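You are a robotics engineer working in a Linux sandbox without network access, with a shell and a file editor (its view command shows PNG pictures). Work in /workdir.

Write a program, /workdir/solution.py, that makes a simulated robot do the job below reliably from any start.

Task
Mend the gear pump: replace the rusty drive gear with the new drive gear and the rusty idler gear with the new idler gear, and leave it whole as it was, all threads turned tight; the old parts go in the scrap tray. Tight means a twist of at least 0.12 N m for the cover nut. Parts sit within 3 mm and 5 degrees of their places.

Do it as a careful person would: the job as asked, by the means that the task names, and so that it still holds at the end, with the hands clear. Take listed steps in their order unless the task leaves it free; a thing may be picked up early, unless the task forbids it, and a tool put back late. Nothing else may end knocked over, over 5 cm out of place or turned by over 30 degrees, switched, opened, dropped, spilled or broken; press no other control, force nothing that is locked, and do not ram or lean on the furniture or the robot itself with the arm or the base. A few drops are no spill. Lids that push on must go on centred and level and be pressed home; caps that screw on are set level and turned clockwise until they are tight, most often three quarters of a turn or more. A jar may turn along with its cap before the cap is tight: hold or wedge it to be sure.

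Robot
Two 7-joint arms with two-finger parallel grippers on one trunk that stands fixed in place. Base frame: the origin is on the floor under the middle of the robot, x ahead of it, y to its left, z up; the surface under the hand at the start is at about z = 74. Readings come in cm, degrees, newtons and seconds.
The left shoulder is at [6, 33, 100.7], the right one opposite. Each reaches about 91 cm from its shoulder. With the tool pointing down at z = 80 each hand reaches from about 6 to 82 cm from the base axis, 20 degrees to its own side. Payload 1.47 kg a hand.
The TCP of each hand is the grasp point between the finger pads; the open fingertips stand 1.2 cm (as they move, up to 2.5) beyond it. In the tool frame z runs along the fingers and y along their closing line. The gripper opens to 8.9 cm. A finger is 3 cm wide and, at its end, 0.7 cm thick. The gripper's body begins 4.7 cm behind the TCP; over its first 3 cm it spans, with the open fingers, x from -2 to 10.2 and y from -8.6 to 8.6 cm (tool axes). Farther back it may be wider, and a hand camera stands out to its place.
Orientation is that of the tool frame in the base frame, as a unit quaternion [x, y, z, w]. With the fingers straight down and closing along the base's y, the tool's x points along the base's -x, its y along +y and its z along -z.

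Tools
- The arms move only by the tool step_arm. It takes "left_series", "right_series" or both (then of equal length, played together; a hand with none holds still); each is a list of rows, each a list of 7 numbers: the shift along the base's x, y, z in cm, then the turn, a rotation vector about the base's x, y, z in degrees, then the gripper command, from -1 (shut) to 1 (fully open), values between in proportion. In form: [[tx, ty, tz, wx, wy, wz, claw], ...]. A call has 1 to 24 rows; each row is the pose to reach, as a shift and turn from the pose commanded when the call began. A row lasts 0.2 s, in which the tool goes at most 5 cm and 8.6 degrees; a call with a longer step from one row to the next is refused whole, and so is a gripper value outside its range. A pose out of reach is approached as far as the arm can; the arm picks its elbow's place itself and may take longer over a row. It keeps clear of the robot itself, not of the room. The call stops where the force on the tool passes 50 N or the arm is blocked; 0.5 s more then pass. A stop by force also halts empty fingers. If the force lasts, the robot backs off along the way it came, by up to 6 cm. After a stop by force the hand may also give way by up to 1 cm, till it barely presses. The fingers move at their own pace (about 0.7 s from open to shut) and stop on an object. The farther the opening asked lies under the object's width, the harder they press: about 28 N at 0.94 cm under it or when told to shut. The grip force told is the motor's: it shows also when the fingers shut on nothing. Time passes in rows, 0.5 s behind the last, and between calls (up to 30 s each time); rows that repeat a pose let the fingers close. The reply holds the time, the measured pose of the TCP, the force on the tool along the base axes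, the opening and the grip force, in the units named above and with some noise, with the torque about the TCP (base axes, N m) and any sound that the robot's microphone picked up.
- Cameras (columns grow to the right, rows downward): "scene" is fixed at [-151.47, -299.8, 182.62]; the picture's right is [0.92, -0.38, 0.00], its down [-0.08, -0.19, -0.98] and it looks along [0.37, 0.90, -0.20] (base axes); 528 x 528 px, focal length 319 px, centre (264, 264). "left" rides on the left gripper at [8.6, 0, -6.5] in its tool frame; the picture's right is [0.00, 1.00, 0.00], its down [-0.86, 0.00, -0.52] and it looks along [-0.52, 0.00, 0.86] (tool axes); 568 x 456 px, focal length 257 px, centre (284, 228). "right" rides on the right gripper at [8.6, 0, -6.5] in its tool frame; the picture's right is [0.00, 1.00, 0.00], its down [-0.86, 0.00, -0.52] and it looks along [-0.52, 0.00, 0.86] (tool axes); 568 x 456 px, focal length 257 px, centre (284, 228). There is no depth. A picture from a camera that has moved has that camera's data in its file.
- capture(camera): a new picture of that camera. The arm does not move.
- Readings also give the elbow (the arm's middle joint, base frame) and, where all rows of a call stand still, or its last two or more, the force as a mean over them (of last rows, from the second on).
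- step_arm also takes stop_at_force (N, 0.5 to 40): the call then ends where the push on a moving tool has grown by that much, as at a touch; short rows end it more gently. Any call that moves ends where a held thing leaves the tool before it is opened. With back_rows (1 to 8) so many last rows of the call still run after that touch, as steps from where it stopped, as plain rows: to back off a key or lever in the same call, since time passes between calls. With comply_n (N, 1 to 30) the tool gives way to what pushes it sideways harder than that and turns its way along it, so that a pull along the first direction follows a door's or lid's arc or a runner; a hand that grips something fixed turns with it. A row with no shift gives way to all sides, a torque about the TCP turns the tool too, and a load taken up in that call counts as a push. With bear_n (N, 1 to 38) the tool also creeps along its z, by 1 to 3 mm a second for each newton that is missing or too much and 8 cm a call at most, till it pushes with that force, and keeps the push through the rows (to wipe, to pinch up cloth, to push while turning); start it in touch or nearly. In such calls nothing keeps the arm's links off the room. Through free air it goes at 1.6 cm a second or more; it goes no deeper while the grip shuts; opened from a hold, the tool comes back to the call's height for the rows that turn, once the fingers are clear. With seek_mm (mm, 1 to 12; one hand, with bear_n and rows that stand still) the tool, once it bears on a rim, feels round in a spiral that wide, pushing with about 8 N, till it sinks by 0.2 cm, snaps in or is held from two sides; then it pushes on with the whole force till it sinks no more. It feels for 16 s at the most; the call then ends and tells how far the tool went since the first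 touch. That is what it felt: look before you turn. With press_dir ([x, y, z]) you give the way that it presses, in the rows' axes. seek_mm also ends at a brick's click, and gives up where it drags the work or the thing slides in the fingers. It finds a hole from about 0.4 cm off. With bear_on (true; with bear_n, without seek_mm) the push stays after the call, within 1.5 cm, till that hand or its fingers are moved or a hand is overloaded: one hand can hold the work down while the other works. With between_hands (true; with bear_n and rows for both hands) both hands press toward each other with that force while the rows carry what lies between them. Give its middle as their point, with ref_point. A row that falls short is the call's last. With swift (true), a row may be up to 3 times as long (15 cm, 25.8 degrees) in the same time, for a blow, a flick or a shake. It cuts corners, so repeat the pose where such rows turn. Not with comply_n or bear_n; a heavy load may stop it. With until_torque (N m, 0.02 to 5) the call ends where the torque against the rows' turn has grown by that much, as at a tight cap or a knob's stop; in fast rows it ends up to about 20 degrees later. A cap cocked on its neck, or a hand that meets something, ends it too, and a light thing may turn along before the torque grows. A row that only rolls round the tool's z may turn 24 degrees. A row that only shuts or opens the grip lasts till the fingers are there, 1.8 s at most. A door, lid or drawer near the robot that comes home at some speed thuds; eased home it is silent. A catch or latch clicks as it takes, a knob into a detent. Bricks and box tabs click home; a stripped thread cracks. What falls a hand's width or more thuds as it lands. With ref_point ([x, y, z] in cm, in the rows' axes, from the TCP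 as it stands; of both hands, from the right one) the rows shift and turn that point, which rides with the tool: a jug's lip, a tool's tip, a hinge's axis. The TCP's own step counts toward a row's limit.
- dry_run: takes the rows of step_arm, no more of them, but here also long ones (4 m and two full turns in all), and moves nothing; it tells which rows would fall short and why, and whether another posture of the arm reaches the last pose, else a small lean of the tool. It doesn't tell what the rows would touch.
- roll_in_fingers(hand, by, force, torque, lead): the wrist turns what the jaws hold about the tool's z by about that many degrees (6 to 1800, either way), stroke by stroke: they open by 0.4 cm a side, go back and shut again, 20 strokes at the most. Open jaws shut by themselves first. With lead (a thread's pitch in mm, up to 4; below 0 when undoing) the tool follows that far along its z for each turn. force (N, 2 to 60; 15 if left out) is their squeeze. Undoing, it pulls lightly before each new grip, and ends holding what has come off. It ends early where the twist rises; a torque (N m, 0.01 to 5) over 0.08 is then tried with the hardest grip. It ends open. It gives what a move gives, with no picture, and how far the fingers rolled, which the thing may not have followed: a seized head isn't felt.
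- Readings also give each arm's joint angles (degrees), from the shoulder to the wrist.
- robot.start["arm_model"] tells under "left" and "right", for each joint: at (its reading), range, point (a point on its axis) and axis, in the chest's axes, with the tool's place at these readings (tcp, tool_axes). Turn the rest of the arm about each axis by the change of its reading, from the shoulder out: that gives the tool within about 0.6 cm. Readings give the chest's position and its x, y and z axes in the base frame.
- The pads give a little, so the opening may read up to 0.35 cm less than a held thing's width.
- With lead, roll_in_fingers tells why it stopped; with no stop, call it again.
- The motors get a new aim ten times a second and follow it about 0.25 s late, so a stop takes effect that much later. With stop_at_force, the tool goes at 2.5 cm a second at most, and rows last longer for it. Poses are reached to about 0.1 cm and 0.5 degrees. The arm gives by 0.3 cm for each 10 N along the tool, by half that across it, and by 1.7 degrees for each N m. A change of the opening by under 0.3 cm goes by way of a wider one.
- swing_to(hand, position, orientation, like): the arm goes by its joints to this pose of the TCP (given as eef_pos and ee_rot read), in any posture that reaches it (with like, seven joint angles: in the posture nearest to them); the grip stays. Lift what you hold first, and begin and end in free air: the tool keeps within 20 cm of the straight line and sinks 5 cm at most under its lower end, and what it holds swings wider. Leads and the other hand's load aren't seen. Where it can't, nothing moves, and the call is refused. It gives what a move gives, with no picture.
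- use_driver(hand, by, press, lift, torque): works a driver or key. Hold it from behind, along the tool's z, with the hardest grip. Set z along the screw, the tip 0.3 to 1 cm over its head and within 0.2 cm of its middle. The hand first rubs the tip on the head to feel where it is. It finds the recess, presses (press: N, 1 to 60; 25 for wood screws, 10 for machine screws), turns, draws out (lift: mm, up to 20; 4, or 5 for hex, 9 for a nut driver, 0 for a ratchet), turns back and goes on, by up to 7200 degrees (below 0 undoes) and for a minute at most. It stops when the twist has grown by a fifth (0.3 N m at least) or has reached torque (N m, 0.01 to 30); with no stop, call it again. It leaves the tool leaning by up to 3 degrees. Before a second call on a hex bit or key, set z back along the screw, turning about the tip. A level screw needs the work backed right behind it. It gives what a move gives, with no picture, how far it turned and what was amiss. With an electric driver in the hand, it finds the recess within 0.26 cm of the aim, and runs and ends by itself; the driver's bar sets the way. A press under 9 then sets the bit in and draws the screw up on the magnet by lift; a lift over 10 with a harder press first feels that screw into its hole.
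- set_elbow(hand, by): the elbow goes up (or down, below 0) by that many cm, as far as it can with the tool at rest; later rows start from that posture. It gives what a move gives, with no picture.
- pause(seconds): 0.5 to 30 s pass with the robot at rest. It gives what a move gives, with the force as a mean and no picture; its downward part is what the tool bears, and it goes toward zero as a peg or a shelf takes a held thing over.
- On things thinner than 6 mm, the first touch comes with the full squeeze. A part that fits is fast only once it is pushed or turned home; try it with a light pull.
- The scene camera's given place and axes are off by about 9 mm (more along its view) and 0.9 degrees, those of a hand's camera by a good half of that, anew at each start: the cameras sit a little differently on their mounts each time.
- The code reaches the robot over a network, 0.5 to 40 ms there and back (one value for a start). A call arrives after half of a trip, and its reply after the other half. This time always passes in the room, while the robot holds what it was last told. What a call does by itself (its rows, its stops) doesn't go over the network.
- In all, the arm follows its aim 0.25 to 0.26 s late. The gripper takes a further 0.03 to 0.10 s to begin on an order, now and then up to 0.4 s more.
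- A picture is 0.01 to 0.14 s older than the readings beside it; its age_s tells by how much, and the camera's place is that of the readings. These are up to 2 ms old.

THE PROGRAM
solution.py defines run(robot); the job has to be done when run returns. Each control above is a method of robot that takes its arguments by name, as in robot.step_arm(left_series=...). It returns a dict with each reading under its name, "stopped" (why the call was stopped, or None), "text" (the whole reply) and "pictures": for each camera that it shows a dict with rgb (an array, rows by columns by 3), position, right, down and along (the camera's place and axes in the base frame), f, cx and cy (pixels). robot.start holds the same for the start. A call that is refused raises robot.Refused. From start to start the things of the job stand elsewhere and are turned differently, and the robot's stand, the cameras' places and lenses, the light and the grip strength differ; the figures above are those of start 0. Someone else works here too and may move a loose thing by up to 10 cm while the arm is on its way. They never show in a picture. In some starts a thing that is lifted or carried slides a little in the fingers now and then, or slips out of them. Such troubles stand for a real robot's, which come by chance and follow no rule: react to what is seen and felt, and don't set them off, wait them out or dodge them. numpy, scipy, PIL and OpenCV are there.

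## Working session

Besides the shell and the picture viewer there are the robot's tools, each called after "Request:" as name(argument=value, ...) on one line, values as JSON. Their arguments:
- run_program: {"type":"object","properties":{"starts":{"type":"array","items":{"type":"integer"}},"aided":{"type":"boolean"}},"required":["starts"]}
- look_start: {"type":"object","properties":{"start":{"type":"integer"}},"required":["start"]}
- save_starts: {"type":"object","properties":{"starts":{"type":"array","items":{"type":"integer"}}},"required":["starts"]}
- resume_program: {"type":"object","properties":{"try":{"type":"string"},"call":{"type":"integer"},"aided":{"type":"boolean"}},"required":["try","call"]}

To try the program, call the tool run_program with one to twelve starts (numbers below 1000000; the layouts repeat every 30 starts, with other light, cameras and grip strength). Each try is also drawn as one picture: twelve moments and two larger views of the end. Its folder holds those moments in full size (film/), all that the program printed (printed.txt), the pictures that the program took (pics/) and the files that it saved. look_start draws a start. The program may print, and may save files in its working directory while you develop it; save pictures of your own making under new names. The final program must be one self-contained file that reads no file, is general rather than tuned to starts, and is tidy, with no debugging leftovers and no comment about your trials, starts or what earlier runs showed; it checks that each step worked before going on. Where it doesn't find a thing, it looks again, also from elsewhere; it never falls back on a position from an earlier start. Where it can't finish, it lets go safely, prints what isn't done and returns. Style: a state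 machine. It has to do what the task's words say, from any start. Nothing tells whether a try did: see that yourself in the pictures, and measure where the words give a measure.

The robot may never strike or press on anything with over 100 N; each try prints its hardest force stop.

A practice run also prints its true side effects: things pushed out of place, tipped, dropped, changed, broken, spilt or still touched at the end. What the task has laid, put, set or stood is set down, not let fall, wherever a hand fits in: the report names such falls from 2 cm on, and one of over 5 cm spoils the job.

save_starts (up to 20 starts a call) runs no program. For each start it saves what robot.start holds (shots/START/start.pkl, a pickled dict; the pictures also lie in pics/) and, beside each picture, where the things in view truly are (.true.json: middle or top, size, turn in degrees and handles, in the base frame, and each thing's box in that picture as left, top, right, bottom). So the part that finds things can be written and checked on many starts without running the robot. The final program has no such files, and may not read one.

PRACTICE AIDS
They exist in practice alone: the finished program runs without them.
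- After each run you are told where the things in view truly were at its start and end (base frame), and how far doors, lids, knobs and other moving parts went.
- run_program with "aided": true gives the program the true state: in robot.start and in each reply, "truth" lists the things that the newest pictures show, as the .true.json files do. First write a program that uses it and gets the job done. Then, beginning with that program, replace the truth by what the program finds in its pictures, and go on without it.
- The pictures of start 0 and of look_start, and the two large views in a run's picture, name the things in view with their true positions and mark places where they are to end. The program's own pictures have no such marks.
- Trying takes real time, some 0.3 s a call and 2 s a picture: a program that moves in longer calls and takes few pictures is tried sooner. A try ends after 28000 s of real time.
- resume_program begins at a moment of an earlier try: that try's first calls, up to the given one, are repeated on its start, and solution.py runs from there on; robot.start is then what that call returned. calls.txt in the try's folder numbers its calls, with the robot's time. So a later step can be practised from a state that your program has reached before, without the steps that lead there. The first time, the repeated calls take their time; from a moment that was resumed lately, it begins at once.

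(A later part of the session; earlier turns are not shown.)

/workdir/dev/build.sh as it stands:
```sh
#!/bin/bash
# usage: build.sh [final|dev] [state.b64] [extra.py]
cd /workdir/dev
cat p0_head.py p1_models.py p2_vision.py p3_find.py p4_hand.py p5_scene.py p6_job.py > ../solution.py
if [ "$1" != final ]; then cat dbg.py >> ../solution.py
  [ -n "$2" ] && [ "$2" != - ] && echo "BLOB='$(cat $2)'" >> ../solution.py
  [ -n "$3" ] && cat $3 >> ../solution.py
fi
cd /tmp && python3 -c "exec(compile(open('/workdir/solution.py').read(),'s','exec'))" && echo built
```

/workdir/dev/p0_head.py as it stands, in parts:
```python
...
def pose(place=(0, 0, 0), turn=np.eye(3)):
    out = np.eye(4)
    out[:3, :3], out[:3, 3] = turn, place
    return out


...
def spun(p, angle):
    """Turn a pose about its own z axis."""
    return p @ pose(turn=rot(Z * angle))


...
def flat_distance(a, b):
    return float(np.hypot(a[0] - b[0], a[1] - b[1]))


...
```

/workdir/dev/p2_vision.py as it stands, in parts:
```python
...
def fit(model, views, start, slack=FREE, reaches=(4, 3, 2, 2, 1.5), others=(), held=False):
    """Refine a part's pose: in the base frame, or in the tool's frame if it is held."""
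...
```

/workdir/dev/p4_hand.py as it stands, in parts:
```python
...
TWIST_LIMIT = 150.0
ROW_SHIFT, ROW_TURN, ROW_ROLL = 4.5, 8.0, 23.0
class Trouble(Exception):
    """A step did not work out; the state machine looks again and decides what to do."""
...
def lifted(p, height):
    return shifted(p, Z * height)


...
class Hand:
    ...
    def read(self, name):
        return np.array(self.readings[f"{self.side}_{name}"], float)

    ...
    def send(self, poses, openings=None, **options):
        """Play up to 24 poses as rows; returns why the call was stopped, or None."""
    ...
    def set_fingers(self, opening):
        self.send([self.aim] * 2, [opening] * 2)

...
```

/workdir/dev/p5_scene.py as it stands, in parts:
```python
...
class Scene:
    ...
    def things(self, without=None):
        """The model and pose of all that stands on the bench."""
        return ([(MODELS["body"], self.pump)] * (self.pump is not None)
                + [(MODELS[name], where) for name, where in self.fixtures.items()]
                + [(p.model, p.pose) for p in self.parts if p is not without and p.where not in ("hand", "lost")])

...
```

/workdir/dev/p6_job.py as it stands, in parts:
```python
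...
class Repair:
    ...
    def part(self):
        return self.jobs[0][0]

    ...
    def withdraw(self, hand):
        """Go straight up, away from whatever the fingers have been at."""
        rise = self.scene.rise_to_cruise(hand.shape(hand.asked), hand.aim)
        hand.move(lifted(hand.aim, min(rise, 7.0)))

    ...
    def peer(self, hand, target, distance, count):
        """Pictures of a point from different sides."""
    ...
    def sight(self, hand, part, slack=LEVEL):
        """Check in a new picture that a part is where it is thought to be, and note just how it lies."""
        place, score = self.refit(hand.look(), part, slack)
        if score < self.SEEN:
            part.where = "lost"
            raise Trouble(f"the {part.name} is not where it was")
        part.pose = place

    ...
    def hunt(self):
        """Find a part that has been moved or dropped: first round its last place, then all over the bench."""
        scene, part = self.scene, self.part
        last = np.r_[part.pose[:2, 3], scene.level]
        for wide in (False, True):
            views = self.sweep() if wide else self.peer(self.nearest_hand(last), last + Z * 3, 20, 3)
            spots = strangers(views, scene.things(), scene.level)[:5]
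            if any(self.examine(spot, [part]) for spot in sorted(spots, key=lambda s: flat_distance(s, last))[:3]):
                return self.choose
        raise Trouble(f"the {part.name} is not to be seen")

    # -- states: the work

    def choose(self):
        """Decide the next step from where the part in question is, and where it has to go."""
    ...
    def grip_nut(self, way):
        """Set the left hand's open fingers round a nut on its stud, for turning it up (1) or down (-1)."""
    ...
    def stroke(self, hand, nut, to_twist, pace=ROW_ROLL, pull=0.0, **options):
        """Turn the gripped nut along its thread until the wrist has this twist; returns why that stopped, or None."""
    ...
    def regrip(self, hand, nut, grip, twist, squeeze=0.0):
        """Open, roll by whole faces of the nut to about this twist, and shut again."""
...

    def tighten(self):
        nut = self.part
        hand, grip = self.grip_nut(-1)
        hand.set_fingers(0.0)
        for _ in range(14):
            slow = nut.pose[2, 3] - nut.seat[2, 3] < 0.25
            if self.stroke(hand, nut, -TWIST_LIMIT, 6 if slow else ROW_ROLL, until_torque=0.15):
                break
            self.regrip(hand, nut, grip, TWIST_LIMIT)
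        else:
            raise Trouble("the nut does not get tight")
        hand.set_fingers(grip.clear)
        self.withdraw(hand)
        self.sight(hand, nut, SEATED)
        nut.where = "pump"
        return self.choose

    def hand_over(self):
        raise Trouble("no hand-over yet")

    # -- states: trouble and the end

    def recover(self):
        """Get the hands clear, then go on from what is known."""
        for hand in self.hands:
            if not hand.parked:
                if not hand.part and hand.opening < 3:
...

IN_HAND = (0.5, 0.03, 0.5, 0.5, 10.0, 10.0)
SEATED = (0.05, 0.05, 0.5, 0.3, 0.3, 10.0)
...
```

```bash
cd /workdir/runs/012_start4; sed -n 30,200p log.txt | cut -c1-260
```

```text
[ 35 t  44.3 r  65]    step_ l n1  [51.01  7.72 85.86] F [1.5, -0.6, 1.0] T [-0.01, -0.05, 0.02] op 1.73 28.7 j [69, 22, -43, 114, 19, 51, -94] 
[ 35 t  44.3 r  65] undo 9.0
[ 36 t  45.1 r  68]    step_ l n1  [51.01  7.71 85.86] F [-1.0, 2.4, 1.0] T [0.03, 0.0, 0.0] op 1.73 28.1 j [69, 22, -43, 114, 19, 51, -90] 
[ 36 t  45.1 r  68] undo 12.1
[ 37 t  45.8 r  71]    step_ l n1  [51.01  7.71 85.86] F [-0.1, 1.3, 0.8] T [0.0, -0.05, -0.01] op 1.73 28.0 j [72, 23, -46, 114, 20, 52, -89] 
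[ 37 t  45.8 r  71] undo 15.0
[ 38 t  46.5 r  72]    step_ l n1  [51.01  7.71 85.86] F [1.2, 1.9, 0.5] T [-0.01, 0.05, 0.02] op 1.73 27.6 j [72, 23, -46, 114, 21, 52, -85] 
[ 38 t  46.5 r  72] undo 18.4
[ 39 t  48.7 r  77]    step_ l n8  [50.98  7.68 85.94] F [3.9, 1.4, 0.3] T [-0.03, 0.02, -0.01] op 1.73 28.2 j [93, 45, -76, 112, 49, 65, 78] 
[ 39 t  48.7 r  77] undo 200.4
[ 40 t  50.9 r  83]    step_ l n8  [51.02  7.71 85.86] F [2.4, 1.9, 0.2] T [0.0, -0.01, 0.04] op 1.68 27.6 j [73, 23, -47, 114, 21, 52, -74] 
[ 41 t  54.0 r  93]    step_ l n19 {'until_torque': 0.1} [51.04  7.71 85.84] F [0.6, 1.2, -0.3] T [-0.01, 0.03, -0.07] op 1.68 27.9 j [68, 22, -42, 114, 18, 51, -102] stopped in row 11 (left hand): the torque grew by the amount asked; the commanded pose is now
[ 41 t  54.0 r  93] tight .1 True -0.3
[ 41 t  54.0 r  93] time: 54.0
left_eef_pos: [51.04, 7.71, 85.84]
left_ee_rot: [-0.508, 0.861, 0.003, 0.001]
left_contact_force: [0.6, 1.2, -0.3]
left_wrist_torque: [-0.01, 0.03, -0.07]
left_opening: 1.68
left_gripper_force: 27.9
left_joint angles: [68.5, 21.6, -42.2, 114.4, 18.1, 50.9, -102.2]
left_elbow: [14.98, 21.08, 126.16]
right_eef_pos: [41.99, -48.0, 104.99]
right_ee_rot: [0.98, -0.197, 0.0, 0.0]
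right_contact_force: [-0.4, -0.6, -1.3]
right_wrist_torque: [-0.03, 0.0, -0.04]
right_opening: 8.88
right_gripper_force: 0.1
right_joint angles: [-21.5, -17.3, -1.0, 121.0, -0.3, 76.4, 0.3]
right_elbow: [2.38, -31.7, 129.95]
left joints allow a turn about the tool's z of: [80.0, -300.0]
chest position: [-0.01, -0.0, 100.71]
chest axes: [[1.0, 0.0, 0.0], [0.0, 1.0, 0.0], [0.0, 0.0, 1.0]]
head pan, tilt: [6.1, 55.9]
stopped in row 11 (left hand): the torque grew by the amount asked; the commanded pose is now the measured one
[ 43 t  55.8 r 100]    step_ l n1  [51.04  7.71 85.84] F [1.0, 0.9, 1.5] T [-0.01, 0.0, 0.1] op 1.68 27.9 j [68, 22, -42, 114, 18, 51, -103] 
[ 43 t  55.8 r 100] tight -1.6
[ 44 t  56.5 r 103]    step_ l n1  [51.04  7.71 85.84] F [-1.3, 1.2, 1.8] T [-0.02, -0.01, 0.16] op 1.68 28.3 j [68, 21, -42, 114, 18, 51, -105] 
[ 44 t  56.5 r 103] tight -3.6
[ 45 t  57.2 r 106]    step_ l n1  [51.04  7.71 85.84] F [0.9, -0.6, 0.6] T [-0.03, -0.05, 0.08] op 1.68 28.0 j [68, 21, -41, 114, 17, 51, -107] 
[ 45 t  57.2 r 106] tight -5.6
[ 46 t  58.0 r 108]    step_ l n1  [51.04  7.71 85.84] F [1.2, -0.4, -0.3] T [0.07, 0.0, 0.21] op 1.68 28.1 j [67, 21, -41, 114, 17, 51, -109] 
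[ 46 t  58.0 r 108] tight -7.5
[ 47 t  58.7 r 110]    step_ l n1  [51.04  7.71 85.84] F [-1.7, 0.1, 1.6] T [-0.05, 0.05, 0.26] op 1.68 28.3 j [67, 21, -40, 114, 17, 51, -111] 
[ 47 t  58.7 r 110] tight -9.6
[ 48 t  59.4 r 113]    step_ l n1  [51.04  7.71 85.84] F [1.0, -0.6, 0.2] T [0.04, -0.03, 0.2] op 1.68 27.9 j [66, 21, -40, 115, 17, 50, -112] 
[ 48 t  59.4 r 113] tight -11.5
[ 49 t  60.2 r 115]    step_ l n1  [51.04  7.71 85.84] F [0.9, -0.9, -1.1] T [0.02, 0.0, 0.19] op 1.74 28.1 j [66, 21, -39, 115, 16, 50, -114] 
[ 49 t  60.2 r 115] tight -13.5
[ 50 t  60.9 r 117]    step_ l n1  [51.04  7.71 85.84] F [0.4, -1.0, 0.9] T [0.09, -0.01, 0.25] op 1.74 27.7 j [66, 21, -39, 115, 16, 50, -116] 
[ 50 t  60.9 r 117] tight -15.2
[ 51 t  61.7 r 119]    step_ l n1  [51.04  7.71 85.84] F [-0.6, 0.0, -0.3] T [-0.04, 0.03, 0.43] op 1.74 28.3 j [65, 20, -38, 115, 16, 50, -118] 
[ 51 t  61.7 r 119] tight -17.3
[ 52 t  62.4 r 121]    step_ l n1  [51.04  7.71 85.84] F [0.1, 1.6, 0.4] T [0.06, 0.03, 0.36] op 1.74 27.9 j [65, 20, -38, 115, 16, 50, -119] 
[ 52 t  62.4 r 121] tight -19.3
[ 53 t  65.0 r 129]    step_ l n10  [51.    7.67 85.91] F [-2.6, 0.6, 0.2] T [0.04, 0.01, 0.01] op 1.68 27.9 j [93, 45, -75, 111, 48, 65, 79] 
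[ 54 t  70.4 r 144]    step_ l n24 {'until_torque': 0.15} [50.99  7.7  85.86] F [0.0, -0.5, -0.3] T [-0.01, -0.03, 0.01] op 1.68 28.2 j [70, 22, -44, 114, 19, 51, -94] 
[ 55 t  71.6 r 149]    step_ l n6 {'until_torque': 0.15} [51.    7.7  85.86] F [1.1, 0.2, -0.3] T [-0.03, 0.09, -0.16] op 1.68 27.8 j [67, 21, -40, 115, 16, 50, -107] stopped in row 3 (left hand): the torque grew by the amount asked; the commanded pose is now 
[ 55 t  71.6 r 149] tight .15 pace 8 True -6.3
[ 55 t  71.6 r 149] time: 71.6
left_eef_pos: [51.0, 7.7, 85.86]
left_ee_rot: [-0.462, 0.887, 0.004, 0.003]
left_contact_force: [1.1, 0.2, -0.3]
left_wrist_torque: [-0.03, 0.09, -0.16]
left_opening: 1.68
left_gripper_force: 27.8
left_joint angles: [66.7, 20.8, -40.0, 114.6, 16.5, 50.4, -107.1]
left_elbow: [14.74, 21.44, 126.63]
right_eef_pos: [41.99, -48.0, 104.99]
right_ee_rot: [0.98, -0.197, 0.0, 0.0]
right_contact_force: [-0.4, -1.2, 0.2]
right_wrist_torque: [0.03, 0.0, 0.0]
right_opening: 8.88
right_gripper_force: 0.0
right_joint angles: [-21.5, -17.3, -1.0, 121.0, -0.3, 76.4, 0.3]
right_elbow: [2.38, -31.7, 129.95]
left joints allow a turn about the tool's z of: [70.0, -310.0]
chest position: [-0.01, -0.0, 100.71]
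chest axes: [[1.0, 0.0, 0.0], [0.0, 1.0, 0.0], [0.0, 0.0, 1.0]]
head pan, tilt: [6.1, 55.9]
stopped in row 3 (left hand): the torque grew by the amount asked; the commanded pose is now the measured one
[ 56 t  72.7 r 151]    step_ l n2  [51.    7.7  85.85] F [0.21, 0.21, -0.15] T [-0.01, 0.0, -0.01] op 3.02 0.1 j [67, 21, -40, 115, 17, 50, -107] 
[ 57 t  73.4 r 151]    step_ l n1  [51.14  7.67 90.08] F [-0.2, -1.0, 0.0] T [0.05, -0.01, 0.01] op 3.02 0.0 j [68, 17, -41, 112, 13, 56, -104] 
[ 57 t  73.4 r 151] STATE unscrew cover nut
[ 58 t  74.2 r 152]    step_ l n1  [51.16  7.69 90.07] F [-0.07, 0.49, -0.24] T [0.01, 0.02, -0.03] op 3.02 0.1 j [67, 17, -41, 112, 13, 56, -104] 
[ 60 t  75.4 r 153]    step_ l n3  [51.08 19.49 91.28] F [-1.2, -0.2, -0.5] T [0.01, 0.0, 0.03] op 8.87 0.2 j [62, 5, -46, 122, 4, 54, -107] 
[ 62 t  76.4 r 155]   LOOK 7 left
[ 62 t  76.4 r 155]   REFIT cover nut  score 0.64 change [ 0.02 -0.02 -0.01] [ 0.  -0.  -2.9] mid [51.01 19.28 83.71] y-2.9 t0.0 TRUE [51.0, 19.3, 83.7] y-90.0 t0 | [51.0, 7.7, 83.7] y-95.0 t0
[ 63 t  78.1 r 156]    step_ l n2  [51.13 19.51 91.31] F [0.1, -0.02, -0.26] T [-0.03, 0.0, 0.02] op 2.98 0.1 j [62, 5, -46, 122, 4, 54, -106] 
[ 64 t  80.6 r 157]    step_ l n10 {'stop_at_force': 6} [50.96 19.33 86.39] F [-0.3, -0.1, -0.1] T [0.02, -0.02, 0.0] op 2.98 0.0 j [63, 11, -47, 125, 11, 47, -114] 
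[ 65 t  81.3 r 158]    step_ l n1  [50.98 19.26 86.21] F [0.4, -0.3, -0.3] T [-0.01, 0.03, -0.02] op 2.98 0.0 j [62, 12, -47, 126, 11, 47, -114] 
[ 66 t  82.1 r 158]    step_ l n1  [51.03 19.25 85.83] F [0.0, 0.4, 0.3] T [-0.02, 0.0, -0.01] op 2.98 0.0 j [62, 12, -46, 126, 12, 46, -115] 
[ 67 t  83.4 r 161]    step_ l n2  [50.99 19.27 85.83] F [-1.68, 0.6, 0.34] T [0.06, 0.03, 0.1] op 1.7 27.9 j [62, 12, -46, 126, 12, 46, -115] 
[ 68 t  87.0 r 166]    step_ l n15  [51.   19.3  85.93] F [-2.36, 2.37, -3.7] T [-0.08, -0.05, -0.03] op 1.67 28.2 j [91, 46, -85, 122, 52, 65, 114] 
[ 69 t  92.1 r 170]    step_ l n16  [51.03 19.3  85.89] F [0.0, 1.4, -0.2] T [0.09, 0.02, -0.02] op 1.67 28.0 j [57, 11, -41, 126, 11, 46, -158] 
[ 70 t  96.1 r 180]    step_ l n17  [51.04 19.29 86.01] F [2.27, 0.89, -7.58] T [0.01, -0.04, 0.02] op 1.67 28.1 j [91, 45, -84, 122, 51, 65, 114] 
[ 71 t 101.0 r 183]    step_ l n16  [51.03 19.33 86.07] F [0.3, 0.5, 0.4] T [0.02, -0.03, 0.0] op 1.74 28.7 j [56, 11, -41, 125, 10, 47, -157] 
[ 72 t 105.0 r 190]    step_ l n17  [51.01 19.28 86.22] F [1.4, 0.34, -5.07] T [0.06, -0.02, -0.03] op 1.74 28.2 j [91, 44, -84, 122, 50, 64, 115] 
[ 73 t 110.1 r 196]    step_ l n16  [51.03 19.31 86.2 ] F [-0.4, 0.5, 0.0] T [-0.02, 0.01, -0.05] op 1.67 28.2 j [56, 11, -40, 125, 10, 47, -157] 
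[ 74 t 114.1 r 203]    step_ l n17  [51.01 19.29 86.34] F [1.26, 0.43, -5.57] T [0.03, -0.02, 0.05] op 1.67 27.9 j [91, 43, -84, 122, 50, 64, 115] 
[ 75 t 119.2 r 208]    step_ l n16  [51.02 19.31 86.35] F [-2.4, -0.6, 1.1] T [0.0, 0.12, 0.0] op 1.67 27.9 j [54, 10, -39, 125, 10, 47, -157] 
[ 76 t 123.2 r 215]    step_ l n17  [51.03 19.31 86.46] F [2.74, 0.63, -7.69] T [-0.02, -0.09, -0.03] op 1.67 27.9 j [92, 42, -84, 122, 49, 64, 116] 
[ 77 t 128.3 r 219]    step_ l n16  [51.04 19.32 86.41] F [-0.2, 1.5, 0.3] T [0.05, 0.0, 0.0] op 1.67 27.5 j [54, 10, -38, 125, 9, 47, -156] 
[ 78 t 132.3 r 227]    step_ l n17  [51.02 19.28 86.55] F [2.17, 0.39, -7.44] T [-0.01, -0.02, -0.01] op 1.67 27.8 j [92, 42, -84, 122, 49, 63, 116] 
[ 79 t 137.8 r 233]    step_ l n16  [51.06 19.33 86.5 ] F [-0.6, 1.0, 0.8] T [0.05, -0.02, 0.01] op 1.67 28.1 j [55, 10, -39, 125, 9, 47, -156] 
[ 80 t 141.8 r 239]    step_ l n17  [51.06 19.26 86.65] F [1.51, 0.51, -6.09] T [0.01, -0.03, 0.04] op 1.67 27.8 j [92, 41, -84, 122, 48, 63, 116] 
[ 81 t 146.8 r 244]    step_ l n16  [51.06 19.33 86.63] F [-0.1, 0.8, 1.0] T [0.07, 0.03, 0.0] op 1.67 28.5 j [53, 10, -37, 125, 8, 47, -156] 
[ 82 t 150.7 r 251]    step_ l n17  [51.04 19.35 87.09] F [0.12, 0.0, -0.32] T [0.02, -0.01, 0.0] op 1.67 28.2 j [92, 40, -84, 122, 46, 63, 117] 
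[ 83 t 152.0 r 253]    step_ l n4 {'stop_at_force': 5} [51.05 19.29 88.26] F [-0.2, 0.8, -0.2] T [-0.02, 0.01, 0.0] op 1.67 28.4 j [93, 40, -86, 121, 46, 65, 118] 
[ 84 t 153.0 r 254]    step_ l n2  [51.04 19.3  88.24] F [-0.03, -0.04, 0.0] T [-0.01, 0.0, 0.0] op 1.67 27.9 j [93, 40, -86, 121, 46, 65, 118] 
[ 84 t 153.0 r 254] STATE set_aside cover nut
[ 86 t 155.5 r 258]    step_ l n8  [37.92 13.05 90.46] F [0.3, 0.4, 0.4] T [-0.01, 0.03, 0.01] op 1.67 27.7 j [140, 34, -114, 140, 36, 61, 64] 
[ 88 t 156.5 r 261]   LOOK 8 left
[ 88 t 156.5 r 261]   REFIT cover nut held score 0.62 change [ 0.07 -0.02 -0.03] [-0.1  2.  -1.7] mid [37.94 13.06 88.36] y-177.8 t2.0 TRUE [37.9, 13.1, 88.3] y31.0 t0 | [51.0, 7.7, 83.7] y-95.0 t0
[ 89 t 157.8 r 263]    step_ l n3  [38.03 13.   77.86] F [1.1, 1.6, -0.3] T [-0.02, 0.02, 0.02] op 1.67 27.9 j [110, 23, -75, 145, 44, 37, 58] 
[ 90 t 159.9 r 266]    step_ l n11 {'stop_at_force': 3} [38.1  13.07 76.88] F [0.3, -0.2, 0.5] T [-0.01, -0.01, 0.01] op 1.67 28.0 j [106, 24, -71, 145, 46, 36, 56] stopped in row 8 (left hand): FORCE; lies on the row's line, as far along as the tool got
[ 91 t 161.1 r 267]    step_ l n2  [37.98 13.05 76.89] F [0.24, 0.06, -0.33] T [-0.01, 0.0, -0.01] op 3.04 0.0 j [107, 24, -71, 145, 46, 36, 56] 
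[ 92 t 162.1 r 268]    step_ l n2  [37.87 13.   84.03] F [-0.5, 0.9, -0.3] T [-0.01, 0.01, -0.01] op 3.04 0.1 j [134, 25, -102, 144, 37, 47, 62] 
[ 92 t 162.1 r 268] STATE pick_up cover nut
[ 94 t 163.3 r 269]    step_ l n1  [37.9  12.94 82.53] F [0.1, 0.1, -0.6] T [0.0, 0.01, 0.0] op 8.87 0.0 j [129, 25, -96, 145, 37, 44, 66] 
[ 96 t 164.4 r 271]   LOOK 9 left
[ 96 t 164.4 r 271]   REFIT cover nut  score 0.68 change [-0.04  0.01  0.  ] [ 0. -0. -1.] mid [38.01 13.05 74.82] y179.4 t0.1 TRUE [38.0, 13.1, 74.7] y29.0 t0 | [51.0, 7.7, 83.7] y-95.0 t0
[ 97 t 165.9 r 272]    step_ l n2  [37.91 12.93 82.53] F [0.05, -0.06, -0.06] T [0.0, -0.02, 0.03] op 2.96 0.1 j [129, 25, -96, 145, 37, 44, 66] 
[ 98 t 168.4 r 274]    step_ l n10 {'stop_at_force': 6} [38.   13.02 77.55] F [0.3, -0.2, -0.7] T [-0.05, 0.04, -0.02] op 2.96 0.0 j [110, 23, -73, 145, 41, 35, 62] 
[ 99 t 169.1 r 275]    step_ l n1  [38.   13.01 77.25] F [0.0, 0.4, -0.8] T [-0.03, 0.02, 0.0] op 2.96 0.1 j [108, 23, -72, 146, 42, 34, 61] 
[100 t 169.9 r 275]    step_ l n1  [38.01 13.07 76.81] F [0.1, -0.1, 0.1] T [-0.01, 0.03, -0.01] op 2.96 0.0 j [107, 23, -70, 146, 43, 33, 60] 
[101 t 171.2 r 277]    step_ l n2  [38.01 13.05 76.81] F [0.2, -0.09, 0.17] T [0.01, 0.01, 0.03] op 1.71 27.9 j [108, 24, -70, 146, 43, 34, 60] 
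[102 t 172.2 r 278]    step_ l n2 {'stop_at_force': 15} [38.02 13.05 77.93] F [-0.2, -0.3, -0.4] T [-0.01, 0.03, 0.02] op 1.71 27.4 j [112, 22, -75, 146, 40, 35, 62] 
[102 t 172.2 r 278] STATE mount cover nut
[104 t 174.8 r 282]    step_ l n10  [51.16 19.3  90.4 ] F [-0.3, 0.4, -1.3] T [0.01, -0.01, -0.02] op 1.71 28.3 j [94, 32, -86, 120, 36, 63, 111] 
[106 t 175.8 r 285]   LOOK 10 left
[106 t 175.8 r 285]   REFIT cover nut held score 0.60 change [-0.02 -0.02  0.01] [-0.1  2.3 -1.2] mid [51.17 19.24 88.41] y-118.6 t2.4 TRUE [51.1, 19.3, 88.3] y90.0 t0 | [51.0, 7.7, 83.7] y-95.0 t0
[107 t 176.7 r 286]    step_ l n1  [51.02 19.39 88.64] F [-0.4, 1.0, -0.2] T [0.03, 0.0, 0.01] op 1.66 28.0 j [94, 31, -84, 123, 39, 58, 108] 
[108 t 177.4 r 287]    step_ l n1  [50.91 19.41 88.03] F [-0.8, -0.4, 0.2] T [0.0, 0.01, -0.02] op 1.66 28.0 j [93, 31, -83, 124, 39, 57, 107] 
[109 t 178.1 r 288]    step_ l n1  [50.93 19.56 87.44] F [-0.2, 0.7, -0.1] T [0.0, 0.01, 0.0] op 1.66 27.8 j [91, 31, -82, 124, 40, 57, 106] 
[110 t 179.6 r 290]    step_ l n4 {'stop_at_force': 4} [50.97 19.39 86.66] F [-0.2, -1.0, -0.8] T [0.0, -0.03, -0.03] op 1.66 28.1 j [90, 31, -80, 124, 41, 56, 106] stopped in row 4 (left hand): FORCE; lies on the row's line, as far along as the tool got
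[111 t 180.7 r 291]    step_ l n2  [50.97 19.39 86.66] F [0.02, -0.27, -0.14] T [0.02, 0.02, -0.01] op 3.02 0.0 j [90, 31, -80, 124, 41, 56, 106] 
[111 t 180.7 r 291] STATE tighten cover nut
[112 t 181.5 r 291]    step_ l n1  [50.93 19.55 90.14] F [0.0, -0.4, 0.1] T [0.02, 0.05, -0.02] op 3.02 0.1 j [95, 29, -87, 123, 37, 60, 108] 
[114 t 182.8 r 292]    step_ l n1  [51.07 19.25 92.34] F [0.6, 0.4, -0.2] T [-0.03, 0.02, -0.03] op 8.89 0.1 j [96, 31, -89, 119, 34, 65, 112] 
[116 t 183.8 r 294]   LOOK 11 left
[116 t 183.8 r 294]   REFIT cover nut  score 0.62 change [-0.   -0.   -0.02] [ 0.  -0.  -1.1] mid [50.99 19.3  84.7 ] y-121.1 t0.0 TRUE [51.0, 19.3, 84.6] y89.0 t0 | [51.0, 7.7, 83.7] y-95.0 t0
[117 t 185.7 r 296]    step_ l n2  [51.06 19.24 92.33] F [-0.04, 0.05, 0.17] T [0.01, 0.01, 0.0] op 2.92 0.1 j [96, 31, -89, 119, 34, 65, 112] 
[118 t 188.2 r 298]    step_ l n10 {'stop_at_force': 6} [51.04 19.29 87.41] F [0.6, -0.5, 0.2] T [0.01, 0.03, -0.01] op 2.92 0.0 j [91, 32, -81, 122, 38, 58, 109] 
[119 t 189.0 r 299]    step_ l n1  [51.01 19.38 87.12] F [0.2, 0.1, 0.5] T [-0.01, -0.01, -0.01] op 2.92 0.1 j [90, 32, -80, 123, 39, 58, 108] 
[120 t 189.7 r 299]    step_ l n1  [50.93 19.24 86.75] F [0.2, -0.6, 0.9] T [0.0, -0.04, 0.04] op 2.92 0.0 j [90, 32, -80, 123, 39, 57, 108] 
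[121 t 191.1 r 301]    step_ l n2  [50.99 19.26 86.76] F [1.12, 0.89, -0.17] T [0.01, -0.02, 0.03] op 1.71 27.6 j [90, 33, -80, 123, 39, 57, 108] 
[122 t 194.2 r 306]    step_ l n13 {'until_torque': 0.15} [50.99 19.31 86.64] F [3.8, 0.2, -0.1] T [-0.01, 0.06, 0.04] op 1.71 28.0 j [53, 9, -37, 126, 8, 47, -155] 
[123 t 198.9 r 311]    step_ l n16  [51.   19.29 86.75] F [1.2, 0.5, 1.0] T [0.01, -0.05, 0.03] op 1.71 27.9 j [91, 35, -81, 123, 42, 58, 121] 
[124 t 202.3 r 318]    step_ l n14 {'until_torque': 0.15} [51.01 19.31 86.6 ] F [4.0, 1.7, -0.8] T [0.02, -0.17, 0.06] op 1.71 28.0 j [52, 9, -36, 126, 8, 47, -156] 
[125 t 206.8 r 322]    step_ l n16  [50.99 19.3  86.65] F [1.5, 2.1, 0.8] T [0.04, -0.01, 0.02] op 1.71 27.7 j [91, 35, -81, 123, 41, 58, 121] 
[126 t 210.1 r 327]    step_ l n14 {'until_torque': 0.15} [50.97 19.29 86.52] F [2.5, 2.4, 2.7] T [-0.03, -0.12, 0.02] op 1.71 27.4 j [49, 9, -33, 126, 7, 47, -155] 
[127 t 214.7 r 331]    step_ l n16  [51.   19.27 86.47] F [2.5, 1.1, 0.7] T [0.02, -0.05, -0.01] op 1.71 27.4 j [90, 34, -80, 123, 41, 58, 121] 
[128 t 218.0 r 337]    step_ l n14 {'until_torque': 0.15} [51.03 19.31 86.34] F [4.5, 2.0, 0.6] T [-0.08, -0.02, 0.02] op 1.71 27.6 j [53, 10, -36, 126, 8, 46, -156] 
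[129 t 222.6 r 341]    step_ l n16  [51.01 19.27 86.44] F [2.8, 0.3, 1.7] T [0.07, -0.1, -0.02] op 1.71 28.1 j [90, 33, -79, 123, 40, 57, 122] 
[130 t 225.9 r 346]    step_ l n14 {'until_torque': 0.15} [51.02 19.32 86.31] F [3.0, 0.9, 1.3] T [-0.02, -0.17, 0.0] op 1.71 28.0 j [48, 9, -32, 126, 7, 46, -155] 
[131 t 230.4 r 350]    step_ l n16  [51.05 19.23 86.24] F [2.0, 1.0, 0.3] T [0.0, -0.06, -0.03] op 1.71 28.6 j [90, 33, -79, 124, 40, 56, 122] 
[132 t 233.9 r 356]    step_ l n14 {'until_torque': 0.15} [51.06 19.32 86.09] F [4.3, 3.5, 0.5] T [0.1, -0.2, 0.03] op 1.71 28.0 j [47, 9, -31, 126, 6, 46, -155] 
[133 t 239.3 r 364]    step_ l n16  [50.99 19.29 86.06] F [2.5, 1.0, 0.3] T [-0.03, -0.04, 0.0] op 1.71 28.2 j [84, 24, -71, 124, 30, 52, 129] 
[134 t 244.6 r 378]    step_ l n24 {'until_torque': 0.15} [51.  19.3 86. ] F [0.5, 3.0, 0.8] T [0.0, -0.02, 0.0] op 1.71 28.3 j [61, 12, -45, 126, 11, 47, -2] 
[135 t 249.9 r 390]    step_ l n24 {'until_torque': 0.15} [51.01 19.3  85.94] F [0.0, 3.9, 0.8] T [-0.03, -0.04, -0.02] op 1.71 27.2 j [47, 10, -30, 126, 6, 46, -142] 
[136 t 250.9 r 392]    step_ l n2 {'until_torque': 0.15} [51.   19.31 85.94] F [3.6, 1.0, 0.3] T [0.01, -0.02, -0.02] op 1.71 27.7 j [45, 9, -29, 126, 6, 46, -154] 
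[137 t 255.8 r 397]    step_ l n16  [50.96 19.36 86.02] F [1.2, 0.2, 0.2] T [-0.01, -0.03, 0.04] op 1.73 27.7 j [82, 21, -68, 125, 26, 50, 132] 
[138 t 259.6 r 408]    step_ l n24 {'until_torque': 0.15} [51.03 19.34 85.98] F [1.2, 0.9, 0.8] T [0.14, 0.04, -0.14] op 1.68 28.1 j [66, 13, -50, 125, 13, 47, 54] stopped in row 16 (left hand): the torque grew by the amount asked; the commanded pose is now th
[139 t 260.7 r 410]    step_ l n2  [51.03 19.34 85.98] F [0.37, 0.37, -0.04] T [-0.01, -0.01, -0.01] op 3.05 0.1 j [66, 13, -50, 125, 13, 47, 54] 
[140 t 261.4 r 411]    step_ l n1  [51.04 19.35 90.06] F [0.0, -0.1, -0.3] T [0.0, 0.0, -0.03] op 3.05 0.0 j [68, 7, -52, 123, 7, 53, 58] 
[142 t 262.5 r 413]   LOOK 12 left
[142 t 262.5 r 413]   REFIT cover nut  score 0.67 change [ 0.02 -0.02  0.01] [0.  0.  2.8] mid [51.01 19.28 83.81] y-130.5 t0.0 TRUE [51.0, 19.3, 83.7] y76.0 t0 | [51.0, 7.7, 83.7] y-95.0 t0
[142 t 262.5 r 413] STATE finish 
[144 t 265.2 r 415]    step_ l n10  [ 42.05  48.05 105.18] F [-0.2, -0.1, -0.9] T [0.04, 0.01, -0.02] op 8.88 0.1 j [51, -38, -55, 119, -30, 85, 27] 
[145 t 267.4 r 417]    swing l n0  [ 41.97  47.99 105.05] F [-0.1, 0.1, -0.7] T [0.0, 0.0, 0.0] op 8.88 0.1 j [-23, -17, 0, 121, 0, 76, 0] 
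```

```bash
cd /workdir/dev; python3 - <<'E'
import re
s=open('p6_job.py').read()
old=s[s.index("    def tighten(self):"):s.index("    def hand_over(self):")]
new='''    def tighten(self):
        """Run the nut down until it bites, then draw it up in small steps to twice the twist that is asked."""
        nut = self.part
        hand, grip = self.grip_nut(-1)
        hand.set_fingers(0.0)
        for _ in range(14):
            slow = nut.pose[2, 3] - nut.seat[2, 3] < 0.2
            if self.stroke(hand, nut, -TWIST_LIMIT, 8 if slow else ROW_ROLL, until_torque=0.15):
                break
            self.regrip(hand, nut, grip, TWIST_LIMIT)
        else:
            raise Trouble("the nut does not get tight")
        twists = [0.0]
        while np.mean(twists[-2:]) < 2 * TIGHT and len(twists) < 14:
            hand.send([spun(hand.aim, 2.5)])
            nut.pose = spun(nut.pose, -2.5)
            twists.append(hand.read("wrist_torque")[2])
        hand.set_fingers(grip.clear)
        self.withdraw(hand)
        self.sight(hand, nut, SEATED)
        if np.mean(twists[-2:]) < 2 * TIGHT or nut.pose[2, 3] - nut.seat[2, 3] > 0.25:
            raise Trouble("the nut is not tight on the cover")
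        nut.where = "pump"
        return self.choose

'''
s=s.replace(old,new)
s=s.replace('IN_HAND = (','TIGHT = 0.12\nIN_HAND = (')
s=s.replace('''        last = np.r_[part.pose[:2, 3], scene.level]
        for wide in (False, True):
''','''        last = np.r_[part.pose[:2, 3], scene.level]
        if flat_distance(last, part.seat[:3, 3]) < 3:
            views = self.peer(self.left, part.seat[:3, 3] + Z * 3, 11, 2)
            start = pose(part.seat[:3, 3], part.pose[:3, :3])
            place, score = max((fit(part.model, views, lifted(start, h), others=scene.things()) for h in np.arange(0, 4, 0.4)),
                               key=lambda f: f[1])
            if score >= self.SEEN:
                part.pose, part.where = place, "stud" if part.kind == "nut" else "pump"
                return self.choose
        for wide in (False, True):
''')
open('p6_job.py','w').write(s)
E
./build.sh dev && timeout 300 python3 fake.py 4
```

```text
built
== layout 4 None
t486.2 In tighten: the nut is not tight on the cover
t507.1 In tighten: the nut is not tight on the cover
t528.6 In tighten: the nut is not tight on the cover
t549.5 In tighten: the nut is not tight on the cover
t549.5 Not done: cover nut to the pump; cover nut to the pump
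   robot time 549 calls 445 pics 46 cpu 8
```

Request:
run_program(starts=[4], aided=true)

```text
start 4: the program ran to its end; ended at 707 s after 459 calls; force stops 0; side effects: none; picture: runs/013_start4/film.png
truly, at the start (base frame, cm): new drive gear middle [47.3, 26.1, 78.7], turned 28.0 degrees; new idler gear middle [61.3, 12.6, 77.4], turned -70.0 degrees; wear plate middle [51.0, 13.5, 80.9], turned -90.0 degrees; pump cover middle [51.0, 13.5, 82.4], turned -90.0 degrees; cover nut middle [51.0, 19.3, 83.7], turned -90.0 degrees; cover nut middle [51.0, 7.7, 83.7], turned -90.0 degrees; rusty drive gear middle [51.0, 15.3, 80.3], turned -90.0 degrees; scrap top [40.0, -12.5, 74.4], turned -90.0 degrees; scrap tray middle [40.0, -12.5, 75.7], turned -90.0 degrees
truly, at the end (base frame, cm): new drive gear middle [51.0, 15.3, 80.3], turned 8.0 degrees; wear plate middle [51.0, 13.5, 80.9], turned 90.0 degrees; pump cover middle [51.0, 13.5, 82.4], turned -90.0 degrees; cover nut middle [51.0, 19.3, 83.7], turned -170.0 degrees; cover nut middle [51.0, 7.7, 83.7], turned 76.0 degrees; rusty drive gear middle [41.1, -16.0, 76.5], turned -54.0 degrees; rusty idler gear middle [38.0, -9.6, 76.4], turned -14.0 degrees; scrap top [40.0, -12.5, 74.4], turned -90.0 degrees; turning holder middle [44.3, -83.2, 78.3], turned -90.0 degrees
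t707.4 The pump is mended.
```

View /workdir/runs/013_start4/film.png

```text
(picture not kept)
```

```bash
cd /workdir/runs/013_start4; grep -v "step_\|swing" log.txt | cut -c1-230
```

```text
[  0 t   0.0 r   0] STATE find_pump 
[  0 t   0.0 r   2]   FIND_PUMP [([99.0, 34.0], np.float64(0.48)), ([51.3, 13.5], np.float64(0.81)), ([23.1, 52.7], np.float64(0.18))] 1.9s
[  0 t   0.0 r   4]   FIND_PUMP [([51.4, 13.4], np.float64(0.75)), ([30.5, 14.7], np.float64(0.18)), ([82.4, -16.9], np.float64(0.32))] 2.0s
[  2 t  10.8 r  11] STATE calibrate 
[  6 t  16.8 r  17]   LOOK 1 right
[ 10 t  19.9 r  21]   LOOK 2 right
[ 14 t  23.1 r  27]   LOOK 3 right
[ 18 t  26.1 r  31]   LOOK 4 right
[ 22 t  29.6 r  35]   LOOK 5 right
[ 22 t  29.6 r  36]   CALIBRATE [51.02 13.46 74.02] [ 0.  -0.  -0.1] score 0.74 mount [ 0.13  0.12 -0.2 ] [ 0.6 -0.1 -0. ] 1.3s
[ 28 t  40.6 r  47]   LOOK 6 left
[ 32 t  43.7 r  51]   LOOK 7 left
[ 36 t  46.7 r  54]   LOOK 8 left
[ 40 t  49.6 r  58]   LOOK 9 left
[ 44 t  53.1 r  61]   LOOK 10 left
[ 44 t  53.1 r  63]   CALIBRATE [51.   13.52 74.1 ] [ 0. -0.  0.] score 0.72 mount [ 0.2  -0.5   0.53] [ 0.1 -0.2  0. ] 1.4s
[ 44 t  53.1 r  63] STATE survey 
[ 44 t  53.1 r  67]   FIND_FIXTURE tray [ 39.72 -12.33  74.1 ] [ 0. -0. -0.] 0.61 4.0s
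[ 44 t  53.1 r  70]   FIND_FIXTURE rack [ 57.82 -12.46  74.1 ] [-0. -0. -0.] 0.68 3.0s
[ 44 t  53.1 r  73]   FIND_FIXTURE leaflet [67.42  0.61 74.09] [ -1.7 -63.   -2.7] 0.63 3.3s
[ 44 t  53.1 r  73]   STRANGERS [[61.5, 12.5], [47.5, 25.5], [90.5, 35.5], [93.0, 40.0], [26.0, 36.5]] 0.2s
[ 48 t  67.9 r  87]   LOOK 11 left
[ 52 t  71.0 r  91]   LOOK 12 left
[ 56 t  74.1 r  95]   LOOK 13 left
[ 56 t  74.1 r  97]   FIND_GEAR idler [61.28 12.58 77.99] axis [ 0. -0.  1.] 0.55 TRUE [61.3, 12.6, 77.4] y-70.0 t0 2.3s
[ 60 t  79.3 r 102]   LOOK 14 left
[ 64 t  82.4 r 106]   LOOK 15 left
[ 68 t  85.5 r 109]   LOOK 16 left
[ 68 t  85.5 r 112]   FIND_GEAR drive [47.3  26.13 77.98] axis [-0. -0.  1.] 0.60 TRUE [47.3, 26.1, 78.7] y28.0 t0 2.3s
[ 68 t  85.5 r 112] STATE unscrew cover nut
[ 73 t  92.0 r 120]   LOOK 17 left
[ 73 t  92.0 r 120]   REFIT cover nut  score 0.65 change [ 0.01 -0.01 -0.01] [0.  0.  1.7] mid [51.02 19.31 83.75] y1.8 t0.0 TRUE [51.0, 19.3, 83.7] y-90.0 t0 | [51.0, 7.7, 83.7] y-90.0 t0
[ 95 t 167.5 r 229] STATE set_aside cover nut
[ 99 t 171.1 r 234]   LOOK 18 left
[ 99 t 171.1 r 234]   REFIT cover nut held score 0.55 change [ 0.02 -0.02  0.05] [-0.1  2.2 -2.6] mid [37.98 13.05 88.41] y-177.3 t2.4 TRUE [38.0, 13.1, 88.3] y30.0 t0 | [51.0, 7.7, 83.7] y-90.0 t0
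[103 t 176.7 r 241] STATE unscrew cover nut
[108 t 181.6 r 245]   LOOK 19 left
[108 t 181.6 r 245]   REFIT cover nut  score 0.61 change [-0.01 -0.    0.03] [ 0.  -0.   1.3] mid [50.99  7.72 83.78] y1.3 t0.0 TRUE [38.0, 13.0, 74.7] y27.0 t0 | [51.0, 7.7, 83.7] y-90.0 t0
[130 t 258.4 r 340] STATE set_aside cover nut
[134 t 262.0 r 346]   LOOK 20 left
[134 t 262.0 r 346]   REFIT cover nut held score 0.55 change [ 0.03 -0.02  0.03] [-0.1  2.5 -1.7] mid [38.07 20.83 88.44] y-178.2 t2.4 TRUE [38.0, 13.0, 74.7] y27.0 t0 | [38.1, 20.9, 88.4] y30.0 t0
[138 t 267.7 r 351] STATE pick_up pump cover
[146 t 280.2 r 367] STATE set_aside pump cover
[150 t 284.1 r 376]   LOOK 21 left
[150 t 284.1 r 376]   REFIT pump cover held score 0.61 change [-0.12 -0.03  0.04] [-0.5  0.4 -0.4] mid [60.12 32.78 88.21] y0.3 t0.9 TRUE [60.1, 32.9, 88.5] y-90.0 t0
[154 t 289.5 r 384] STATE pick_up wear plate
[162 t 300.9 r 399] STATE set_aside wear plate
[166 t 305.6 r 408]   LOOK 22 left
[166 t 305.6 r 408]   REFIT wear plate held score 0.66 change [-0.12 -0.04  0.08] [0.1 0.2 0. ] mid [37.95 34.93 87.97] y-44.8 t0.3 TRUE [38.0, 35.0, 88.0] y-135.0 t0
[170 t 311.4 r 416] STATE pick_up rusty drive gear
[178 t 323.4 r 427] STATE scrap rusty drive gear
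[179 t 323.4 r 428]    dry {'stopped': None, 'text': 'left hand would fall short: row 11, 12, 13, 14 (row 11: joint 1 at its end (1 is at the shoulder); short by 1.1 cm and 2.0 degrees; a
[180 t 323.4 r 428]    dry {'stopped': None, 'text': 'left hand would fall short: row 12, 13, 14 (row 12: joint 1 at its end (1 is at the shoulder); short by 2.0 cm and 3.0 degrees; anoth
[181 t 323.4 r 429]    dry {'stopped': None, 'text': 'left hand would fall short: row 14, 16, 17 (row 14: joint 1 at its end (1 is at the shoulder); short by 0.5 cm and 0.0 degrees; anoth
[182 t 323.4 r 430]    dry {'stopped': None, 'text': 'left hand would fall short: row 16, 17, 18, 19 (row 16: joint 1 at its end (1 is at the shoulder); short by 1.9 cm and 0.0 degrees; a
[183 t 323.4 r 431]    dry {'stopped': None, 'text': 'left hand would fall short: row 18, 19, 20, 21 (row 18: joint 1 at its end (1 is at the shoulder); short by 0.8 cm and 0.0 degrees; a
[187 t 330.4 r 441]   LOOK 23 left
[187 t 330.4 r 441]   REFIT rusty drive gear held score 0.45 change [-0.03 -0.05  0.07] [ 0.2  0.9 -1.8] mid [ 40.27 -16.73  91.29] y10.5 t47.1 TRUE [40.3, -16.7, 91.2] y-70.0 t47
[193 t 337.0 r 448] STATE pick_up rusty idler gear
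[201 t 349.5 r 459] STATE scrap rusty idler gear
[205 t 353.4 r 463]   LOOK 24 left
[205 t 353.4 r 464]   REFIT rusty idler gear held score 0.41 change [-0.14 -0.03  0.14] [-0.   1.8  0. ] mid [ 37.89 -10.78  90.35] y20.6 t46.1 TRUE [38.0, -10.6, 90.3] y-52.0 t47
[211 t 360.3 r 470] STATE pick_up new drive gear
[215 t 365.1 r 475]   LOOK 25 left
[215 t 365.1 r 475]   REFIT new drive gear  score 0.64 change [-0.01 -0.03 -0.  ] [ 0. -0. -0.] mid [47.29 26.1  78.83] y28.0 t0.0 TRUE [47.3, 26.1, 78.7] y28.0 t0
[221 t 373.0 r 481] STATE mount new drive gear
[225 t 376.2 r 485]   LOOK 26 left
[225 t 376.2 r 485]   REFIT new drive gear held score 0.47 change [-0.1  -0.04  0.11] [ 0.2  0.7 -0.4] mid [50.94 15.21 92.13] y0.5 t0.7 TRUE [51.1, 15.3, 92.2] y0.0 t0
[244 t 396.4 r 506]   LOOK 27 left
[244 t 396.4 r 506]   REFIT new drive gear  score 0.64 change [-0.01 -0.02 -0.06] [ 0.  -0.  -2.4] mid [50.99 15.3  80.4 ] y7.6 t0.1 TRUE [51.0, 15.3, 80.3] y8.0 t0
[244 t 396.4 r 506] STATE pick_up new idler gear
[248 t 399.8 r 510]   LOOK 28 left
[248 t 399.8 r 510]   REFIT new idler gear  score 0.63 change [-0.02  0.01 -0.  ] [ 0.  -0.  -0.2] mid [61.26 12.59 77.48] y20.4 t0.0 TRUE [61.3, 12.6, 77.4] y-70.0 t0
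[254 t 407.4 r 517] STATE mount new idler gear
[258 t 410.7 r 522]   LOOK 29 left
[258 t 410.7 r 522]   REFIT new idler gear held score 0.51 change [ 0.03 -0.03 -0.06] [-0.2 -1.8  0. ] mid [51.11 11.9  90.98] y37.3 t1.8 TRUE [51.2, 11.9, 90.9] y-53.0 t1
[287 t 438.4 r 554]   LOOK 30 left
[287 t 438.4 r 554]   REFIT new idler gear  score 0.67 change [-0.02 -0.01 -0.01] [ 0.  -0.   1.6] mid [50.98 11.71 79.09] y39.1 t0.0 TRUE [51.0, 11.7, 79.0] y-51.0 t0
[287 t 438.4 r 554] STATE pick_up wear plate
[291 t 442.0 r 557]   LOOK 31 left
[291 t 442.0 r 557]   REFIT wear plate  score 0.55 change [ 0.08  0.01 -0.01] [-0.  -0.   0.9] mid [38.04 35.02 74.49] y-44.0 t0.2 TRUE [38.1, 35.1, 74.4] y-135.0 t0
[297 t 449.8 r 564] STATE mount wear plate
[301 t 455.1 r 572]   LOOK 32 left
[301 t 455.1 r 573]   REFIT wear plate held score 0.56 change [ 0.01 -0.05  0.08] [-0.1  0.1  0.1] mid [50.99 13.6  87.83] y179.9 t0.2 TRUE [51.0, 13.5, 87.8] y90.0 t0
[309 t 465.1 r 585]   LOOK 33 left
[309 t 465.1 r 585]   REFIT wear plate  score 0.74 change [-0.01  0.06 -0.15] [ 0.  -0.   0.3] mid [50.99 13.58 80.86] y-179.7 t0.0 TRUE [51.0, 13.4, 80.9] y90.0 t0
[309 t 465.1 r 585] STATE pick_up pump cover
[313 t 468.4 r 588]   LOOK 34 left
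[313 t 468.4 r 588]   REFIT pump cover  score 0.51 change [ 0.11  0.08 -0.  ] [ 0.  -0.   0.1] mid [60.11 33.14 74.9 ] y0.3 t0.1 TRUE [60.1, 33.1, 75.0] y-90.0 t0
[319 t 476.2 r 595] STATE mount pump cover
[323 t 479.8 r 603]   LOOK 35 left
[323 t 479.8 r 603]   REFIT pump cover held score 0.51 change [-0.09 -0.04  0.14] [-0.2 -0.3 -0.2] mid [50.87 13.29 88.33] y0.3 t0.5 TRUE [50.9, 13.2, 88.6] y-90.0 t0
[331 t 489.2 r 619]   LOOK 36 left
[331 t 489.2 r 619]   REFIT pump cover  score 0.67 change [ 0.05  0.15 -0.15] [-0.2  0.   0.4] mid [51.05 13.67 82.06] y0.4 t0.2 TRUE [51.0, 13.5, 82.4] y-90.0 t0
[331 t 489.2 r 619] STATE pick_up cover nut
[335 t 492.5 r 623]   LOOK 37 left
[335 t 492.5 r 623]   REFIT cover nut  score 0.63 change [ 0.  0. -0.] [ 0.  0. -1.] mid [38.04 13.05 74.85] y178.9 t0.1 TRUE [38.0, 13.0, 74.7] y27.0 t0 | [38.1, 21.0, 74.7] y28.0 t0
[341 t 500.1 r 631] STATE mount cover nut
[345 t 505.2 r 641]   LOOK 38 left
[345 t 505.2 r 641]   REFIT cover nut held score 0.56 change [-0.09 -0.02  0.04] [-0.1  2.3 -3. ] mid [51.05 19.28 88.37] y2.7 t2.5 TRUE [51.0, 19.4, 88.3] y-149.0 t0 | [38.1, 21.0, 74.7] y28.0 t0
[374 t 531.7 r 678] STATE tighten cover nut
[379 t 534.9 r 682]   LOOK 39 left
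[379 t 534.9 r 682]   REFIT cover nut  score 0.62 change [-0.01 -0.    0.02] [ 0.  -0.  -0.2] mid [50.99 19.32 84.78] y-0.2 t0.0 TRUE [51.0, 19.3, 84.6] y-152.0 t0 | [38.1, 21.0, 74.7] y28.0 t0
[406 t 605.5 r 765]   LOOK 40 left
[406 t 605.5 r 765]   REFIT cover nut  score 0.69 change [ 0.   -0.01 -0.07] [0.  0.  4.2] mid [51.   19.31 83.8 ] y-18.7 t0.0 TRUE [51.0, 19.3, 83.7] y-170.0 t0 | [38.1, 21.0, 74.7] y28.0 t0
[406 t 605.5 r 765] STATE pick_up cover nut
[410 t 608.5 r 769]   LOOK 41 left
[410 t 608.5 r 769]   REFIT cover nut  score 0.68 change [0.01 0.01 0.  ] [ 0.  -0.  -0.7] mid [38.05 20.98 74.85] y179.3 t0.2 TRUE [51.0, 19.3, 83.7] y-170.0 t0 | [38.1, 21.0, 74.7] y28.0 t0
[416 t 616.4 r 775] STATE mount cover nut
[420 t 620.2 r 782]   LOOK 42 left
[420 t 620.2 r 782]   REFIT cover nut held score 0.55 change [ 0.09 -0.02  0.  ] [-0.1  3.7  0. ] mid [51.06  7.75 88.16] y-120.0 t3.7 TRUE [51.0, 19.3, 83.7] y-170.0 t0 | [51.0, 7.8, 88.1] y90.0 t1
[425 t 625.4 r 791] STATE tighten cover nut
[430 t 628.6 r 796]   LOOK 43 left
[430 t 628.6 r 797]   REFIT cover nut  score 0.70 change [-0.03 -0.03 -0.01] [ 0. -0.  0.] mid [50.98  7.69 84.74] y-119.9 t0.0 TRUE [51.0, 19.3, 83.7] y-170.0 t0 | [51.0, 7.7, 84.6] y90.0 t0
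[456 t 699.7 r 895]   LOOK 44 left
[456 t 699.7 r 895]   REFIT cover nut  score 0.67 change [ 0.   -0.   -0.07] [-0.  -0.   1.6] mid [51.01  7.71 83.77] y-133.0 t0.0 TRUE [51.0, 19.3, 83.7] y-170.0 t0 | [51.0, 7.7, 83.7] y76.0 t0
[456 t 699.7 r 895] STATE finish 
[459 t 707.4 r 903] PRINT The pump is mended.
```

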